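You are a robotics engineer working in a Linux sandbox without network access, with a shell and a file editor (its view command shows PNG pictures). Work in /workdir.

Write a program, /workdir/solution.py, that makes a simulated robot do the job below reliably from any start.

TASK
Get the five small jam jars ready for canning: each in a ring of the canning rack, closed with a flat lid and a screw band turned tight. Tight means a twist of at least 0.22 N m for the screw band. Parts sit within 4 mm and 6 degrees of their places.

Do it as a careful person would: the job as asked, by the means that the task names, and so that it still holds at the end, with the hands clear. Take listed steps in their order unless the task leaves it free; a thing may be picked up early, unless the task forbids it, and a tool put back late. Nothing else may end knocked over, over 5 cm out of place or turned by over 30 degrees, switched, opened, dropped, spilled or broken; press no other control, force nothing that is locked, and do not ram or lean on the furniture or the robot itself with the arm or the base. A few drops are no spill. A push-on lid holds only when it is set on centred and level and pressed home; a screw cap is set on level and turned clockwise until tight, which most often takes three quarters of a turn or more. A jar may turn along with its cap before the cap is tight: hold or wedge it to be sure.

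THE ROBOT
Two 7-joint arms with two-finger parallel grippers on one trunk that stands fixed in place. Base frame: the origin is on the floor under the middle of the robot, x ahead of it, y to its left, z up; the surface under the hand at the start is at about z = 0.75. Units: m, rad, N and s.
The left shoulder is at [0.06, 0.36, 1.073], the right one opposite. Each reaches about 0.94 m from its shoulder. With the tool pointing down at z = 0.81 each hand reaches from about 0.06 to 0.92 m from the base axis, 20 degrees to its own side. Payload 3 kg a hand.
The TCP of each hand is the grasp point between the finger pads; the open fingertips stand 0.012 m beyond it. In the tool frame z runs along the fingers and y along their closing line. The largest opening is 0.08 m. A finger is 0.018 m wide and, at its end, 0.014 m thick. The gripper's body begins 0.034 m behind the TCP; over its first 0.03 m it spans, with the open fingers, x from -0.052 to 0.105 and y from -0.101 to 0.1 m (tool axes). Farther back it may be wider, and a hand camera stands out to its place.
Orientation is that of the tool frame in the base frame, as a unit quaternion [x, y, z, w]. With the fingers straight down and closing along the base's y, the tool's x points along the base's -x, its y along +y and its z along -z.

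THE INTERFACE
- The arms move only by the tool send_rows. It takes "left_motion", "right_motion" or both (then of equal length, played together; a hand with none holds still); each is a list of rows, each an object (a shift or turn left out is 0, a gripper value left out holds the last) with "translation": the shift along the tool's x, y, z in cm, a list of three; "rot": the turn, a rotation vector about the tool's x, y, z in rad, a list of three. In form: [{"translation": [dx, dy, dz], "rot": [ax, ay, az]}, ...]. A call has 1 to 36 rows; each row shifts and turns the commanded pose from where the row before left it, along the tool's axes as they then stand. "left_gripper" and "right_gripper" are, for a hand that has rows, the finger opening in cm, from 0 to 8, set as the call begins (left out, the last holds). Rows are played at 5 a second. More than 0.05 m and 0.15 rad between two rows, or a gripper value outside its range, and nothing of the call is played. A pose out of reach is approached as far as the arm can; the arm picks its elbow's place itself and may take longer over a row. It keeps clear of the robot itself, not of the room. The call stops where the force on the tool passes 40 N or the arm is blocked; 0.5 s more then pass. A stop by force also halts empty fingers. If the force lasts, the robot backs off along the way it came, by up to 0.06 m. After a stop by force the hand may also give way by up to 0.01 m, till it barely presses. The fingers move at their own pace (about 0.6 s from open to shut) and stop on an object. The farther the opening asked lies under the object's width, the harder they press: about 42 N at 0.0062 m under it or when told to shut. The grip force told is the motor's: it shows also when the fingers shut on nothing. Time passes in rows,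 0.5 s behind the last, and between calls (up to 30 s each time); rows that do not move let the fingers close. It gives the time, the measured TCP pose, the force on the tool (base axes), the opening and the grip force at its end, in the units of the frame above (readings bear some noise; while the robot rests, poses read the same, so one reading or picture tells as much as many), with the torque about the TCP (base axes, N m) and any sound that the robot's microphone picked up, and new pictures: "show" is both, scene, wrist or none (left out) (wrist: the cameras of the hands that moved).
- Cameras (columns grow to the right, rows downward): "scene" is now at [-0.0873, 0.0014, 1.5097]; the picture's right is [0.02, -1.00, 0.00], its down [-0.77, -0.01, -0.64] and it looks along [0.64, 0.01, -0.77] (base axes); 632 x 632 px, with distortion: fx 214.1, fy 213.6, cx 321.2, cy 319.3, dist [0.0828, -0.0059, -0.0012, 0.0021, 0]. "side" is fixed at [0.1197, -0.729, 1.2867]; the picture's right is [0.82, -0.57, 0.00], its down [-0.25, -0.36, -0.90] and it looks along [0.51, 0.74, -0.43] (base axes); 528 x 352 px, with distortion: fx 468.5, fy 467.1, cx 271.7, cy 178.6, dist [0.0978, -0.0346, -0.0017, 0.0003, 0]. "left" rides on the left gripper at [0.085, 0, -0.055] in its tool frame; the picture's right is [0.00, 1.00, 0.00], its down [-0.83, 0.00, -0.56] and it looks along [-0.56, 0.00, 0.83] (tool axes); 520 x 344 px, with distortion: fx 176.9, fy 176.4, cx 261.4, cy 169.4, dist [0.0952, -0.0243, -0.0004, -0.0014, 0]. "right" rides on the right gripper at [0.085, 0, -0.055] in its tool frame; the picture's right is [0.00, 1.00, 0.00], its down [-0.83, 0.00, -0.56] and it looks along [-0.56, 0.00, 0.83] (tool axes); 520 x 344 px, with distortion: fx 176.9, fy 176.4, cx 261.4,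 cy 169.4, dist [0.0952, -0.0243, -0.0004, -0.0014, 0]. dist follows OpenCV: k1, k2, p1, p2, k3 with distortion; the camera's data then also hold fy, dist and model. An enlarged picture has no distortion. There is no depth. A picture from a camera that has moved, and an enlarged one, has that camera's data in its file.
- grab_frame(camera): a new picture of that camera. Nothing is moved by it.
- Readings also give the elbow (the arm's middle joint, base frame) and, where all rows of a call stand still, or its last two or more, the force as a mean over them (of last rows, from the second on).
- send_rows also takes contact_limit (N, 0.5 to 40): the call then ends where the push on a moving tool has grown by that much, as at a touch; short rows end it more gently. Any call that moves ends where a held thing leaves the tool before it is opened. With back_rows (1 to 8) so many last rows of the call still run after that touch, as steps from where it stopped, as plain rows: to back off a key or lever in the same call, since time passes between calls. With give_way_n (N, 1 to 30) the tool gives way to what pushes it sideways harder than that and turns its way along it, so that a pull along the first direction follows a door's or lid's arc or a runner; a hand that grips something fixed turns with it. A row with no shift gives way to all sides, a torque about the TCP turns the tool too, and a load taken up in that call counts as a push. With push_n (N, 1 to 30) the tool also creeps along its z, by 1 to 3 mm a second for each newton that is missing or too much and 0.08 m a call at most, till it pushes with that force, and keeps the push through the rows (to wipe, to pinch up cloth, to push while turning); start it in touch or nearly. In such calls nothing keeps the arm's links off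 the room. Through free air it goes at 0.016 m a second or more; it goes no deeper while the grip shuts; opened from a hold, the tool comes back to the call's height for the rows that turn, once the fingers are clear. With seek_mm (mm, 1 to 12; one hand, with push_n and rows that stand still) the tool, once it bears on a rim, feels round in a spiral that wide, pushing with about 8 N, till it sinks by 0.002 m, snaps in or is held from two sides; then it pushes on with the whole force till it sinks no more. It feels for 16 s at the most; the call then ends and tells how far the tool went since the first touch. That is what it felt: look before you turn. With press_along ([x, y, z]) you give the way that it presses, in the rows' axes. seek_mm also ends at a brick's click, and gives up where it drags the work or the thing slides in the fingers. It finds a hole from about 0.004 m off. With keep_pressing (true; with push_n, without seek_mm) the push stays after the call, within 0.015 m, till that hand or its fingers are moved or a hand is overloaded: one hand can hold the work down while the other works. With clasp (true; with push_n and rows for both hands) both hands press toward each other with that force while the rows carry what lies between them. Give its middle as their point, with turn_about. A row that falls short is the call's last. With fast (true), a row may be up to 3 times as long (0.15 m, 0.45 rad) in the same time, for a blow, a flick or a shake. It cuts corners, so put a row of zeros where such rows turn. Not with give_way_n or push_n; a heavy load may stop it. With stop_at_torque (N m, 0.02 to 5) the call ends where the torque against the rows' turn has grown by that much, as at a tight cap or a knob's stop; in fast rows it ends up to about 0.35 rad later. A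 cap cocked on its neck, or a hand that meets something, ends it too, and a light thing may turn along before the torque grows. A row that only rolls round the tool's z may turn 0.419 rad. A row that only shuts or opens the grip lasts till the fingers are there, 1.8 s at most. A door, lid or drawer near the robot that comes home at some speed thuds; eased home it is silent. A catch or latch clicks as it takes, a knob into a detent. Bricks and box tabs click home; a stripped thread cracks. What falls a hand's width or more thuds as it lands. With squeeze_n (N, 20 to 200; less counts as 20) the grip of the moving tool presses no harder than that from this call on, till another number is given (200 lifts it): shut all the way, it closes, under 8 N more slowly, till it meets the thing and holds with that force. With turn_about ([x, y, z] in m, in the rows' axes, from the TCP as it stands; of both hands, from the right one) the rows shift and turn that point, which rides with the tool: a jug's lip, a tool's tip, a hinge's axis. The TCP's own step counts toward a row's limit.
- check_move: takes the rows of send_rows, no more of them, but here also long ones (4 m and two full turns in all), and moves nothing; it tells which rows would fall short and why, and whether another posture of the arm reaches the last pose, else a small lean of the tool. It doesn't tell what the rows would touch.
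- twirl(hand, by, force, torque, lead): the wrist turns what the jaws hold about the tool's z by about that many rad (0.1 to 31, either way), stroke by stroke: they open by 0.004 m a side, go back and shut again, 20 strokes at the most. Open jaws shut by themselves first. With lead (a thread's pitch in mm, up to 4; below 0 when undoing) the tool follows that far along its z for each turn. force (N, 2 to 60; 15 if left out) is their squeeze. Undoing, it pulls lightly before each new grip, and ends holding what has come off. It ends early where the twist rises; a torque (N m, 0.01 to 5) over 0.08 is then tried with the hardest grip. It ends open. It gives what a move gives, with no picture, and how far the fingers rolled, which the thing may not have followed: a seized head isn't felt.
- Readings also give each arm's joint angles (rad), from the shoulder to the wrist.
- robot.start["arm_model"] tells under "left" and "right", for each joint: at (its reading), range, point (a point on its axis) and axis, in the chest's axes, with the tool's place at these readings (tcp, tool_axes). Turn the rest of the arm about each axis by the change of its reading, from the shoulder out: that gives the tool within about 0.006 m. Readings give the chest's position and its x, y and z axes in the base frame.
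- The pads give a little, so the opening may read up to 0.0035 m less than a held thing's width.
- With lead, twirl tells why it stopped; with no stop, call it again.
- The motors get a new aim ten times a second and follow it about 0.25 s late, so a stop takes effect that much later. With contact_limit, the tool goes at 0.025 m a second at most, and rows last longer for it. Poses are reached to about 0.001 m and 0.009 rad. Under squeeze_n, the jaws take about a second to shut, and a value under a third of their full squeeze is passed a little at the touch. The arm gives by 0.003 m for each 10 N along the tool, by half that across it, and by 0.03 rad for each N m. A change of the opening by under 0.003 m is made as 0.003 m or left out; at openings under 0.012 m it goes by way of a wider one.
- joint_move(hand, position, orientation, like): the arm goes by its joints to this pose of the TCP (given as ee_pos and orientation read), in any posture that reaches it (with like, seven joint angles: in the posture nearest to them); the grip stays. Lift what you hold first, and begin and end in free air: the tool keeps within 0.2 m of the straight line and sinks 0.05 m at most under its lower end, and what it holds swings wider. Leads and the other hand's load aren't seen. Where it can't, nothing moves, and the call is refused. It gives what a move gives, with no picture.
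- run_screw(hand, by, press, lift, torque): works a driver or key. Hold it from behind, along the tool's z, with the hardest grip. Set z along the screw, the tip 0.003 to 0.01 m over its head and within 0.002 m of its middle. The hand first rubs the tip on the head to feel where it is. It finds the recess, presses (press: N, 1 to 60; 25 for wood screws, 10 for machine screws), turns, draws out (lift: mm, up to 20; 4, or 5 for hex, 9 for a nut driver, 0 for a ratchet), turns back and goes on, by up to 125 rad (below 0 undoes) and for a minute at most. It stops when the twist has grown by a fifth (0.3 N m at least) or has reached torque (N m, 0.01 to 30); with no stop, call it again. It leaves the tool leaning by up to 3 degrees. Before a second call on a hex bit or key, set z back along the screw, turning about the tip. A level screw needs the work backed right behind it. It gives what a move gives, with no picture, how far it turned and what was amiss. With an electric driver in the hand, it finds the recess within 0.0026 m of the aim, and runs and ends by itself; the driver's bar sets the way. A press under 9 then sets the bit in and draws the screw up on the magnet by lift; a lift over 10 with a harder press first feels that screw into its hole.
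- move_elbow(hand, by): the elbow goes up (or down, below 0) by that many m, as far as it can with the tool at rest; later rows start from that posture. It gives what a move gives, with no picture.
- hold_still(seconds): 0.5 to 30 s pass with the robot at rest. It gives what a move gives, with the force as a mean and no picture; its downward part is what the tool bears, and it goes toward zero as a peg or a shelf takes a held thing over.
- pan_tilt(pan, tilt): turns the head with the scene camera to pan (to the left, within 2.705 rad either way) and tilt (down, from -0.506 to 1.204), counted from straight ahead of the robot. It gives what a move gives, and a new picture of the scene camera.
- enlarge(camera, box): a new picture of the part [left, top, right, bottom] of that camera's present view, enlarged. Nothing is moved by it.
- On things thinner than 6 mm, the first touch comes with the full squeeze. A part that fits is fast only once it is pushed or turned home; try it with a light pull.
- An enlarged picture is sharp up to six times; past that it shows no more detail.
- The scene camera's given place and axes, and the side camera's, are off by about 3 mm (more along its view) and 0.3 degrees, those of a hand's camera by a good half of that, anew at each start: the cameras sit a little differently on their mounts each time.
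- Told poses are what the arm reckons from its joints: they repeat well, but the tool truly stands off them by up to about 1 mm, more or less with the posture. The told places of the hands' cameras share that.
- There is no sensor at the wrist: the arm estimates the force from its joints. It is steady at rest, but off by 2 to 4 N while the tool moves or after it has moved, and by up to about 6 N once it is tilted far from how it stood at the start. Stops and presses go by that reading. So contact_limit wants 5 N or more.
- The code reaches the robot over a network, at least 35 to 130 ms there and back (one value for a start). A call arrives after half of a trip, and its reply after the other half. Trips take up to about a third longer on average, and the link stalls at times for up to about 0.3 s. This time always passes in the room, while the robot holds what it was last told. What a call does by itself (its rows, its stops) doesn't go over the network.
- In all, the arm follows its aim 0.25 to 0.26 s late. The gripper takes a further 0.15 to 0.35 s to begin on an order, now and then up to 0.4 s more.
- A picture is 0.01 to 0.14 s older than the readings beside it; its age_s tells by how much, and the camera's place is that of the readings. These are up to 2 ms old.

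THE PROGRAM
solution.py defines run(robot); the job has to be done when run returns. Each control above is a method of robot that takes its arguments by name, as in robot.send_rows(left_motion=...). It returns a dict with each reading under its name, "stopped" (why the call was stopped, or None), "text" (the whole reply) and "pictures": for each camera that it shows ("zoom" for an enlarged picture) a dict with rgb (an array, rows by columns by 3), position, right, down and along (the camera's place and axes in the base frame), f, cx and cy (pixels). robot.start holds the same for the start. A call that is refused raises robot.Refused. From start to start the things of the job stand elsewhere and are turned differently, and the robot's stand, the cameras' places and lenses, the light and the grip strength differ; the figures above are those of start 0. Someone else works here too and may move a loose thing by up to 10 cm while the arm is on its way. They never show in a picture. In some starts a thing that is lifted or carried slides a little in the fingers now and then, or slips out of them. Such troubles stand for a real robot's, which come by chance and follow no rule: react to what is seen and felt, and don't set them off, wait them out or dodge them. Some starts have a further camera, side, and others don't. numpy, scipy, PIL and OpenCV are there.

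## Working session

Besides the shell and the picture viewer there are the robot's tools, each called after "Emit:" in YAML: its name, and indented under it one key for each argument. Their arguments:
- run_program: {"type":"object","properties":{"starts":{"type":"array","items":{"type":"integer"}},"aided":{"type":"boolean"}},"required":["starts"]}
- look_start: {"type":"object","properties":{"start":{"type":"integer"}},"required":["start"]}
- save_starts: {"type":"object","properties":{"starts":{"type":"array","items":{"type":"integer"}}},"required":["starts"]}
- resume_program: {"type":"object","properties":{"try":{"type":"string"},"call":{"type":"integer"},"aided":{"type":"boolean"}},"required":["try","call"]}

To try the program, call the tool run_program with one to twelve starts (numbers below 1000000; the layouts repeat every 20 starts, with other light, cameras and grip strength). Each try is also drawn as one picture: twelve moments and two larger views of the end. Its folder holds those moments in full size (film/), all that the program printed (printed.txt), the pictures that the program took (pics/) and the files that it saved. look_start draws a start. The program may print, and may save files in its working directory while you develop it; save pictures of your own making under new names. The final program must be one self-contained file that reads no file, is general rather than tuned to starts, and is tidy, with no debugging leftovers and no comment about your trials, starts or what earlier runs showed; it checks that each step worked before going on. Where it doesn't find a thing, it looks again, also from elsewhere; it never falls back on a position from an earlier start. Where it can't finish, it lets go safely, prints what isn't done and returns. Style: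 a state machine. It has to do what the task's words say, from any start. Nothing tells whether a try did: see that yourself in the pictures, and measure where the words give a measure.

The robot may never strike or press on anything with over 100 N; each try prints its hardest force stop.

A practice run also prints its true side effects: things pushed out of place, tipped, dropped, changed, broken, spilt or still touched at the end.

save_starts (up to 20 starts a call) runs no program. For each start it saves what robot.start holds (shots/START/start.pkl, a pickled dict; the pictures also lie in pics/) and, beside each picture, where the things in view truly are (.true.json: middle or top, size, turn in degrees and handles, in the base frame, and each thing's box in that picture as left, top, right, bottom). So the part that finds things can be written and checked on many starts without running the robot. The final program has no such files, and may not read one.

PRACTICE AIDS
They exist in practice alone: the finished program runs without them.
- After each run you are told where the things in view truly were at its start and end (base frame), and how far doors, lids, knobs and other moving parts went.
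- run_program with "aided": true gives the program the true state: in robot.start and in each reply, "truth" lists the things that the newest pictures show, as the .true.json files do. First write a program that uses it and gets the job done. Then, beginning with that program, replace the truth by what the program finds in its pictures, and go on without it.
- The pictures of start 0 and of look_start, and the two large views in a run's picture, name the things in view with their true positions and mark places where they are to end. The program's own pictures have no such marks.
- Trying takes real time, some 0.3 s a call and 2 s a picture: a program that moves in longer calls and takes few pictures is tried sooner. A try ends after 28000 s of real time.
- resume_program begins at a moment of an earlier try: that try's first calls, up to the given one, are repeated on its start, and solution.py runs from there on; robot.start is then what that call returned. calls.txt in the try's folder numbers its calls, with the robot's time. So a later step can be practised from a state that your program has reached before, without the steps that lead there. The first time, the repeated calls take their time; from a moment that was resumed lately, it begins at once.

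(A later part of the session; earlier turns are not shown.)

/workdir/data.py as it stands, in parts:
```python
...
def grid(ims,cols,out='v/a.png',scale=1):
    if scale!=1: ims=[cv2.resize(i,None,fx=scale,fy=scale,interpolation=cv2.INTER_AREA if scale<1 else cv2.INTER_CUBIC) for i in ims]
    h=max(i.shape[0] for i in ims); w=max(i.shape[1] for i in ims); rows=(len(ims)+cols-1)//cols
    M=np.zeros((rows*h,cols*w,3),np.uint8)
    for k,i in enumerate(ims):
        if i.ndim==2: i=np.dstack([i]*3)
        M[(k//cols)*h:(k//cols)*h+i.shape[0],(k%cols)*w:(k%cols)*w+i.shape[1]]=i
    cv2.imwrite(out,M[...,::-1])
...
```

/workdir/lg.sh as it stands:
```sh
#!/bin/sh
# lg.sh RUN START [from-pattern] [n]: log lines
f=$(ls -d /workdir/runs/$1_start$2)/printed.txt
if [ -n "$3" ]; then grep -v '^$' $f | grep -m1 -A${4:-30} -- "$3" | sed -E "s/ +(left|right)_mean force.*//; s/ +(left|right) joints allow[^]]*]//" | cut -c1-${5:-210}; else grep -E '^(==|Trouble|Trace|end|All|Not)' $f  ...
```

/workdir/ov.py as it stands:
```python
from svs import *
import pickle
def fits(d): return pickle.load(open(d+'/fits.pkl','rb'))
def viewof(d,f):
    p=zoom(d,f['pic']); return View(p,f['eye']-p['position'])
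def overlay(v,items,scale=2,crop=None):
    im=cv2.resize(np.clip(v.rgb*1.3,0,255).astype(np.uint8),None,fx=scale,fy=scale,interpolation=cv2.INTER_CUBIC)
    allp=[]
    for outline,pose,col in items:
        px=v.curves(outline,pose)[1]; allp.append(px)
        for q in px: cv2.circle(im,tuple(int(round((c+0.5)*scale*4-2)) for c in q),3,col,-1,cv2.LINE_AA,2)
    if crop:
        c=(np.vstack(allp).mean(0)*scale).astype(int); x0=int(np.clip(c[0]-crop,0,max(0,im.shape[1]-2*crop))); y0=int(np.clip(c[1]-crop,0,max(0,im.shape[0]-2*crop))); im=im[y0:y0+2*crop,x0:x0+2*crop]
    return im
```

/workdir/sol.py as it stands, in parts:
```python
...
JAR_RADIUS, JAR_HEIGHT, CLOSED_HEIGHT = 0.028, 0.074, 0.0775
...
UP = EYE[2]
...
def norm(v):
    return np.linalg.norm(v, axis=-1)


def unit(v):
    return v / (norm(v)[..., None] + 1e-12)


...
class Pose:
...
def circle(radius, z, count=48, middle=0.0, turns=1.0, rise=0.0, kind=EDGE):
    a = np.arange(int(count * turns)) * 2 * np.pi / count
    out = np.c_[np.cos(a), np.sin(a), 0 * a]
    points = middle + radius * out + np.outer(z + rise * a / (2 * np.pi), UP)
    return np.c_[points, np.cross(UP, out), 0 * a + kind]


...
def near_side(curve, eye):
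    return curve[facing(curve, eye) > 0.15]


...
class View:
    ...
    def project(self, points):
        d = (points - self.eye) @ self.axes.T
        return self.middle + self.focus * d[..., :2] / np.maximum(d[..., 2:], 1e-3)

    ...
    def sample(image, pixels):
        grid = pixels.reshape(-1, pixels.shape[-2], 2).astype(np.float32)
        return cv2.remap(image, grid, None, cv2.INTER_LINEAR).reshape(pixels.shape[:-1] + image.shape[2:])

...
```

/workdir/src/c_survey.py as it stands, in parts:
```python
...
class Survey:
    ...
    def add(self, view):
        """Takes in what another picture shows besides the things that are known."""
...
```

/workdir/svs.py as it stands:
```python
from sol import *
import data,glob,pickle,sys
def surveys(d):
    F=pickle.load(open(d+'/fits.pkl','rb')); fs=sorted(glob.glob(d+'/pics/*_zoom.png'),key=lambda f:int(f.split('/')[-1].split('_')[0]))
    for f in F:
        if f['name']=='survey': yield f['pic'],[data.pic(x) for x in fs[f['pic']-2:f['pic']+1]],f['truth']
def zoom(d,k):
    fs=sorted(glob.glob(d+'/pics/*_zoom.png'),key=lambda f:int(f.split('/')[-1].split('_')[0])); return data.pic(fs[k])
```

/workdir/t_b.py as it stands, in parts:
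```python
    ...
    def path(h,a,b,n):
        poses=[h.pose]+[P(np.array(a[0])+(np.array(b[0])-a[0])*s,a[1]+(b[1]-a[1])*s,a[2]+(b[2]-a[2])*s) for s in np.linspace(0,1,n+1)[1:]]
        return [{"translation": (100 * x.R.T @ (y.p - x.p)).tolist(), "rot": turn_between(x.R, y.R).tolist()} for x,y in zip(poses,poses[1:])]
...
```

```bash
cd /workdir && ./lg.sh 017 82 '== fetch_jar #486' 6 200;  ./lg.sh 017 81 '== put_lid' 400 200 | grep -E "^(==|Trouble|  DROP|  survey|  fit.*q0.[3-9]|  plan|  inhand)" | cut -c1-210 | head -120
```

```text
== fetch_jar #486 t910
    #487 t914 joint_move left p[319.5,579.9,999.7] q-0.1 
    #488 t917 joint_move right p[416.8,-50.2,939.4] q0.1 
    #489 t918 r n3 gripper=8.0 p[417.9,-49.9,875.6] F[0.0, -1.6, -0.7] w79.6 q0.0,0.0 
  fit pic95 closed_top q0.23 p[408.,-52.4,751.7] tilt0.0 err [-3.,-2.4,-5.3] tt0
Trouble: the jar is not where it stood
== recover #490 t918
== put_lid #34 t76
  DROP lid [534.7,-4.8,885.3]
Trouble: the right hand did not get through: dropped on purpose
== recover #37 t81
== survey #39 t83
  survey pic10 rack[706.9,89.1] q0.49 racked0 O:(41,0 q60) (57,44 q67) (66,25 q64) (69,47 q66) (76,27 q65) B:(81,-30 q46) (78,-10 q41) (61,-40 q67) (70,-14 q68) (71,-41 q61) l:(55,-8 q67) (55,-30 q72)
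== inspect #43 t86
  fit pic11 closed_top q0.33 p[715.2,150.3,765.9] tilt6.9 err [-71.7,251.5,66.4] tt0
  fit pic11 closed_top q0.33 p[648.6,62.8,770.3] tilt4.8 err [-52.3,204.3,71.1] tt0
== fetch_jar #46 t97
  plan open jar left tilt0 roll41 cost0.22 stretch0.418
  fit pic12 jar_mouth q0.76 p[410.9,-2.8,747.4] tilt0.3 err [2.,-3.6,-2.6] tt0
  plan open jar left tilt0 roll41 cost0.21 stretch0.422
  DROP open jar [410.5,-38.9,824.2]
Trouble: the left hand did not get through: dropped on purpose
== recover #57 t114
== survey #61 t119
  survey pic15 rack[706.9,89.3] q0.48 racked0 O:(41,0 q62) (57,44 q67) (66,25 q64) (69,47 q66) (76,27 q64) B:(81,-30 q46) (78,-10 q44) (61,-40 q68) (70,-14 q68) (71,-41 q60) l:(55,-8 q65) (55,-30 q73)
== inspect #66 t124
  fit pic16 closed_top q0.33 p[725.3,157.8,764.8] tilt15.0 err [-69.,252.1,63.4] tt0
  fit pic16 closed_top q0.32 p[652.3,59.5,769.3] tilt7.5 err [-51.4,203.9,69.8] tt0
== fetch_jar #69 t136
  plan open jar left tilt0 roll41 cost0.22 stretch0.418
  fit pic17 jar_mouth q0.79 p[411.2,-3.8,746.8] tilt0.4 err [1.2,-3.5,-3.2] tt0
  plan open jar left tilt0 roll41 cost0.21 stretch0.423
  fit pic18 jar_mouth q0.66 p[408.3,-98.1,749.8] tilt0.0 err [0.3,-1.1,-0.2] tt0
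== take_lid #84 t163
  plan lid right tilt-16 roll-75 cost1.99 stretch0.443
Trouble: the lid is not where it was
== recover #86 t166
== survey #88 t169
  survey pic22 rack[706.7,89.3] q0.48 racked0 O:(57,44 q69) (66,25 q64) (69,47 q64) (41,-10 q57) (76,27 q64) B:(81,-30 q46) (78,-10 q44) (61,-40 q68) (70,-14 q68) (71,-41 q61) l:(49,0 q43) (55,-8 q66)
== inspect #93 t173
  fit pic23 closed_top q0.31 p[706.7,147.2,765.6] tilt0.5 err [-73.,251.3,66.6] tt0
  fit pic23 closed_top q0.33 p[652.1,63.2,771.1] tilt7.4 err [-51.9,204.8,71.5] tt0
== fetch_jar #96 t185
  fit pic24 jar_mouth q0.66 p[408.4,-98.2,749.5] tilt0.0 err [0.4,-1.2,-0.5] tt0
== take_lid #100 t192
  plan lid right tilt0 roll-15 cost0.29 stretch0.482
  fit pic25 lid_top q0.47 p[547.5,-81.1,779.3] tilt0.3 err [0.5,-1.1,0.3] tt0
  plan lid right tilt0 roll-15 cost0.51 stretch0.480
== put_lid #106 t201
  fit pic26 lid_top q0.55 p[408.6,-97.6,874.2] tilt0.9 err [-0.4,-0.6,0.2] tt1
  inhand lid p[-0.5,0.2,10.5] was[-0.7,0.,11.3] tilt[-0.1 -0.5  0. ]
  fit pic26 jar_neck q0.71 p[408.4,-97.1,750.1] tilt0.0 err [0.4,-0.1,0.1] tt0
== check_lid #114 t211
  fit pic27 lid_top q0.49 p[407.6,-98.6,822.] tilt1.3 err [-0.4,-0.6,0.] tt0
  fit pic27 jar_neck q0.73 p[408.3,-97.,750.3] tilt0.0 err [0.3,-0.,0.3] tt0
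== take_band #116 t212
  plan band right tilt0 roll-70 cost0.31 stretch0.474
  fit pic28 band_top q0.59 p[608.7,-406.7,750.8] tilt0.2 err [-0.3,-0.7,1.3] tt0
  plan band right tilt0 roll-70 cost0.24 stretch0.474
== put_band #122 t223
  DROP band [511.9,-255.7,889.3]
Trouble: the right hand did not get through: dropped on purpose
== recover #125 t231
== survey #127 t233
  survey pic31 rack[706.8,89.3] q0.50 racked0 O:(57,44 q67) (66,25 q64) (69,47 q64) (76,27 q65) (40,-9 q0) B:(45,-28 q35) (81,-30 q45) (78,-10 q44) (70,-14 q68) (71,-41 q61) l:(49,-0 q42) (55,-15 q70)
== inspect #131 t235
  fit pic32 closed_top q0.30 p[718.1,153.,765.1] tilt9.3 err [-71.,251.8,65.1] tt0
== fetch_jar #134 t247
  plan open jar right tilt0 roll-43 cost0.18 stretch0.354
  fit pic33 jar_mouth q0.40 p[407.7,-99.1,751.1] tilt0.5 err [-0.5,-1.8,1.1] tt0
  fit pic33 jar_mouth q0.31 p[413.,-92.2,761.1] tilt9.1 err [0.7,0.7,10.7] tt0
  plan open jar right tilt0 roll-42 cost0.18 stretch0.353
  fit pic34 jar_mouth q0.37 p[409.2,-100.7,754.] tilt0.0 err [-1.8,-1.7,4.] tt0
== take_lid #148 t285
  plan lid right tilt0 roll-8 cost0.29 stretch0.449
  fit pic35 lid_top q0.49 p[547.1,-156.,779.4] tilt0.6 err [0.1,-1.,0.4] tt0
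  plan lid right tilt0 roll2 cost0.24 stretch0.447
== put_lid #154 t295
  fit pic36 lid_top q0.53 p[408.8,-101.5,874.7] tilt0.1 err [-0.2,-0.5,0.7] tt0
  inhand lid p[0.6,0.3,10.2] was[0.6,0.,10.7] tilt[ 0.   0.2 -0. ]
  fit pic36 jar_neck q0.65 p[411.2,-97.9,750.1] tilt0.0 err [0.2,1.1,0.1] tt0
== check_lid #159 t302
  fit pic37 lid_top q0.62 p[411.9,-97.1,826.5] tilt0.2 err [-0.1,-1.1,0.5] tt0
  fit pic37 jar_neck q0.74 p[411.2,-99.3,750.5] tilt0.0 err [0.2,-0.3,0.5] tt0
== take_band #161 t303
  plan band right tilt0 roll-87 cost0.37 stretch0.321
Trouble: the band is not where it was
== recover #163 t308
== survey #165 t311
  survey pic41 rack[706.5,89.1] q0.49 racked0 L:(42,-9 q38) O:(57,44 q67) (66,25 q64) (69,47 q64) (76,27 q65) B:(45,-28 q34) (81,-30 q45) (78,-10 q42) (70,-14 q68) (71,-41 q61) l:(49,-0 q43) (54,-23 q
== inspect #170 t315
  fit pic42 closed_top q0.31 p[706.9,152.,767.4] tilt3.8 err [-73.2,251.6,68.3] tt0
  fit pic42 closed_top q0.33 p[652.8,57.1,768.6] tilt8.2 err [-51.4,203.3,68.9] tt0
== fetch_jar #173 t327
  fit pic43 lidded_top q0.41 p[411.3,-98.9,750.8] tilt0.0 err [0.3,0.1,0.8] tt0
== check_lid #177 t334
  fit pic44 lid_top q0.45 p[411.3,-97.5,826.6] tilt2.3 err [-0.7,-1.6,0.6] tt0
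  fit pic44 jar_neck q0.77 p[411.6,-98.7,750.2] tilt0.0 err [0.6,0.3,0.2] tt0
== take_band #179 t336
  plan band right tilt0 roll-87 cost0.35 stretch0.321
Trouble: the band is not where it was
== recover #181 t340
== survey #183 t343
  survey pic48 rack[706.6,89.1] q0.48 racked0 L:(42,-9 q37) O:(57,44 q68) (66,25 q65) (69,47 q65) (76,27 q64) B:(45,-28 q36) (81,-30 q46) (78,-10 q42) (70,-14 q68) (71,-41 q61) l:(49,0 q45) (54,-23 q7
== inspect #188 t347
  fit pic49 closed_top q0.31 p[653.3,61.4,771.1] tilt8.3 err [-51.7,204.4,71.4] tt0
== fetch_jar #191 t357
  fit pic50 lidded_top q0.46 p[411.3,-98.9,750.9] tilt0.0 err [0.3,0.1,0.9] tt0
== check_lid #195 t365
  fit pic51 lid_top q0.45 p[411.5,-97.4,826.5] tilt0.8 err [-0.5,-1.4,0.5] tt0
  fit pic51 jar_neck q0.80 p[411.5,-98.8,750.2] tilt0.0 err [0.5,0.2,0.2] tt0
== take_band #197 t367
  plan band right tilt0 roll-44 cost0.35 stretch0.591
  fit pic52 band_top q0.66 p[694.6,-143.6,762.7] tilt0.3 err [-0.4,-1.6,1.2] tt0
  plan band right tilt0 roll-44 cost0.30 stretch0.589
== put_band #203 t376
  fit pic53 band_top q0.60 p[410.8,-98.6,874.9] tilt0.4 err [0.9,-0.6,0.4] tt0
  inhand band p[-1.1,0.2,13.5] was[-0.,0.,15.] tilt[0.4 0.2 0. ]
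  fit pic53 jar_neck q0.87 p[411.5,-98.8,750.1] tilt0.0 err [0.5,0.2,0.1] tt0
Trouble: the band does not go over the lid
== recover #210 t388
== survey #215 t401
  survey pic56 rack[706.7,89.1] q0.49 racked0 L:(41,-10 q40) O:(57,44 q67) (66,25 q64) (69,47 q65) (76,27 q65) B:(45,-28 q35) (81,-30 q45) (78,-10 q43) (69,-14 q68) (71,-41 q61) l:(49,-0 q38) (54,-23 
== inspect #220 t406
  fit pic57 closed_top q0.30 p[702.1,147.6,768.6] tilt2.3 err [-74.1,251.2,69.5] tt0
  fit pic57 closed_top q0.32 p[651.,63.9,771.3] tilt6.5 err [-50.9,205.7,71.9] tt0
== fetch_jar #223 t416
```

```bash
cd /workdir && cat > tj1.py <<'E'
from ov import *
import glob
rows=[]
for d in sorted(glob.glob('runs/01[3457]_*')):
    try: F=fits(d)
    except: continue
    done=set()
    for f in F:
        if f['name'] not in ('jar_mouth','lidded_top','closed_top','jar_neck','band_top','lid_top') or f['pic'] in done or not f['truth']: continue
        T=f['truth']; P=Pose(*f['res'])
        jars=[t for t in T if 'jar' in t['name']]
        if not jars: continue
        j=min(jars,key=lambda t:norm((np.array(t['centre'])-P.p)[:2])); c=np.array(j['centre'])
        if norm((c-P.p)[:2])>0.02 or j['tilt']>5: continue
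        done.add(f['pic'])
        near=lambda n:any(n in t['name'] and norm((np.array(t['centre'])-c)[:2])<0.015 and 0.025<t['centre'][2]-c[2]<0.048 for t in T)
        kind='C' if near('band') else 'L' if near('lid') else 'O'
        v=viewof(d,f); base=c-0.037*UP
        disc=np.vstack([circle(r,0.075,12,base)[:,:3] for r in (0.005,0.012)])
        px=v.project(disc)
        if (px<0).any() or (px>=v.hue.shape[::-1]).any(): continue
        rgb=np.log(v.sample(v.rgb,px)+6)
        ring=circle(0.0232,CLOSED_HEIGHT,24,base)[:,:3]; wall=near_side(circle(0.027,0.07,24),v.eye-base)[:,:3]+base
        h=v.sample(v.hue,v.project(np.vstack([ring,wall])))
        rows.append((kind,d[5:],f['pic'],f['name'],np.median(rgb[:,0]-rgb[:,1]),np.percentile(rgb[:,0]-rgb[:,1],80),np.mean(h<-0.35),np.degrees(np.arccos(unit(v.eye-base-0.075*UP)[2]))))
pickle.dump(rows,open('/tmp/rows.pkl','wb'))
for k in 'OLC':
    R=[r for r in rows if r[0]==k]; A=np.array([r[4:7] for r in R])
    print(k,len(R)); print(np.percentile(A,[0,1,5,50,95,99,100],axis=0).T.round(2))
    for r in sorted(R,key=lambda r:r[4] if k=='O' else -r[4])[:5]: print('  ',r[1:4],np.round(r[4:],2))
    for r in sorted(R,key=lambda r:r[6] if k=='C' else -r[6])[:5]: print('  g',r[1:4],np.round(r[4:],2))
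E
python3 tj1.py
```

```text
O 152
[[0.23 0.28 0.44 0.98 1.54 1.59 1.59]
 [0.4  0.44 0.49 1.16 1.62 1.66 1.77]
 [0.   0.   0.   0.   0.   0.   0.  ]]
   ('014_start70', 79, 'lid_top') [ 0.23  0.4   0.   36.23]
   ('013_start65', 5, 'jar_mouth') [ 0.26  1.07  0.   40.47]
   ('014_start72', 4, 'jar_mouth') [ 0.3   0.54  0.   38.8 ]
   ('017_start82', 53, 'lid_top') [ 0.34  0.81  0.   35.53]
   ('013_start61', 5, 'jar_mouth') [ 0.36  0.58  0.   39.33]
  g ('013_start60', 3, 'jar_mouth') [ 1.14  1.27  0.   31.38]
  g ('013_start60', 4, 'jar_mouth') [ 0.64  0.87  0.   39.59]
  g ('013_start60', 5, 'jar_mouth') [ 1.06  1.2   0.   39.92]
  g ('013_start60', 7, 'lid_top') [ 1.48  1.49  0.   36.92]
  g ('013_start60', 28, 'jar_mouth') [ 0.72  0.75  0.   32.35]
L 131
[[0.03 0.04 0.06 0.13 0.19 0.21 0.21]
 [0.04 0.04 0.07 0.14 0.21 0.23 0.24]
 [0.   0.   0.   0.   0.23 0.23 0.23]]
   ('014_start71', 8, 'lid_top') [ 0.21  0.22  0.   40.62]
   ('014_start70', 28, 'lid_top') [ 0.21  0.24  0.   38.55]
   ('017_start88', 101, 'lidded_top') [ 0.21  0.23  0.   26.58]
   ('017_start81', 36, 'lid_top') [ 0.2   0.22  0.   37.6 ]
   ('013_start65', 8, 'lid_top') [ 0.2   0.21  0.   40.45]
  g ('014_start62', 10, 'band_top') [ 0.06  0.08  0.23 35.25]
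  g ('014_start62', 31, 'band_top') [ 0.07  0.08  0.23 35.34]
  g ('014_start62', 50, 'band_top') [ 0.07  0.08  0.23 35.36]
  g ('014_start64', 44, 'band_top') [ 0.07  0.08  0.23 36.8 ]
  g ('014_start71', 10, 'band_top') [ 0.13  0.14  0.23 35.66]
C 284
[[0.01 0.01 0.03 0.1  0.19 0.24 0.27]
 [0.01 0.02 0.04 0.1  0.22 0.26 0.28]
 [0.29 0.39 0.81 1.   1.   1.   1.  ]]
   ('017_start88', 124, 'closed_top') [ 0.27  0.28  1.   25.44]
   ('017_start88', 117, 'closed_top') [ 0.26  0.27  1.   25.62]
   ('017_start88', 76, 'closed_top') [ 0.24  0.25  1.   40.78]
   ('017_start88', 85, 'closed_top') [ 0.24  0.25  1.   41.09]
   ('017_start88', 125, 'closed_top') [ 0.22  0.26  0.91 38.79]
  g ('017_start88', 71, 'closed_top') [0.01 0.04 0.29 1.47]
  g ('017_start88', 80, 'closed_top') [0.01 0.03 0.33 1.73]
  g ('017_start88', 89, 'closed_top') [0.01 0.01 0.33 4.39]
  g ('017_start91', 47, 'closed_top') [ 0.17  0.2   0.41 73.82]
  g ('017_start88', 32, 'closed_top') [0.01 0.02 0.42 1.85]
```

```bash
cd /workdir && cat > /tmp/a.py <<'E'
import sys; sys.path.insert(0,'/workdir')
from ov import *
import re
ims=[]
for s in (81,82,91,88):
    d=f'runs/017_start{s}'; L=open(d+'/printed.txt').read().split('\n'); F=fits(d)
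    last=None
    for l in L:
        m=re.match(r'  fit pic(\d+) (lid_top|band_top) q(\S+) .* tt(\d+)',l)
        if m and int(m[4])>5 and m[1]!=last:
            last=m[1]; print(s,l)
            f=max((f for f in F if f['pic']==int(m[1])),key=lambda f:f['res'][2])
            ims.append(overlay(viewof(d,f),[(globals()[f['name']],Pose(*f['res']),(0,255,0))],1))
data.grid(ims,3)
E
python3 /tmp/a.py
```

```text
81   fit pic19 lid_top q0.20 p[495.1,-2.9,758.7] tilt3.2 err [-1.,-0.9,0.7] tt161
81   fit pic38 band_top q0.29 p[448.,-280.7,747.7] tilt3.9 err [0.5,-1.7,-1.8] tt180
81   fit pic45 band_top q0.29 p[447.7,-280.6,748.] tilt3.7 err [0.2,-1.7,-1.5] tt180
82   fit pic19 lid_top q0.26 p[488.3,16.1,755.6] tilt3.1 err [-2.8,-0.9,0.6] tt15
82   fit pic52 lid_top q0.51 p[491.3,16.3,755.4] tilt14.7 err [-0.2,-0.7,0.4] tt15
82   fit pic53 lid_top q0.45 p[417.,-101.,875.5] tilt26.1 err [0.1,-0.9,0.3] tt25
91   fit pic19 lid_top q0.23 p[546.7,22.7,758.3] tilt4.9 err [-1.5,0.7,1.3] tt23
91   fit pic36 band_top q0.34 p[542.5,-60.4,761.1] tilt10.3 err [-1.6,0.3,3.5] tt16
91   fit pic37 band_top q0.25 p[541.2,-63.7,746.9] tilt6.3 err [-1.3,-3.,-10.6] tt16
91   fit pic54 lid_top q0.23 p[545.9,22.7,758.1] tilt2.6 err [-2.2,0.8,1.1] tt23
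```

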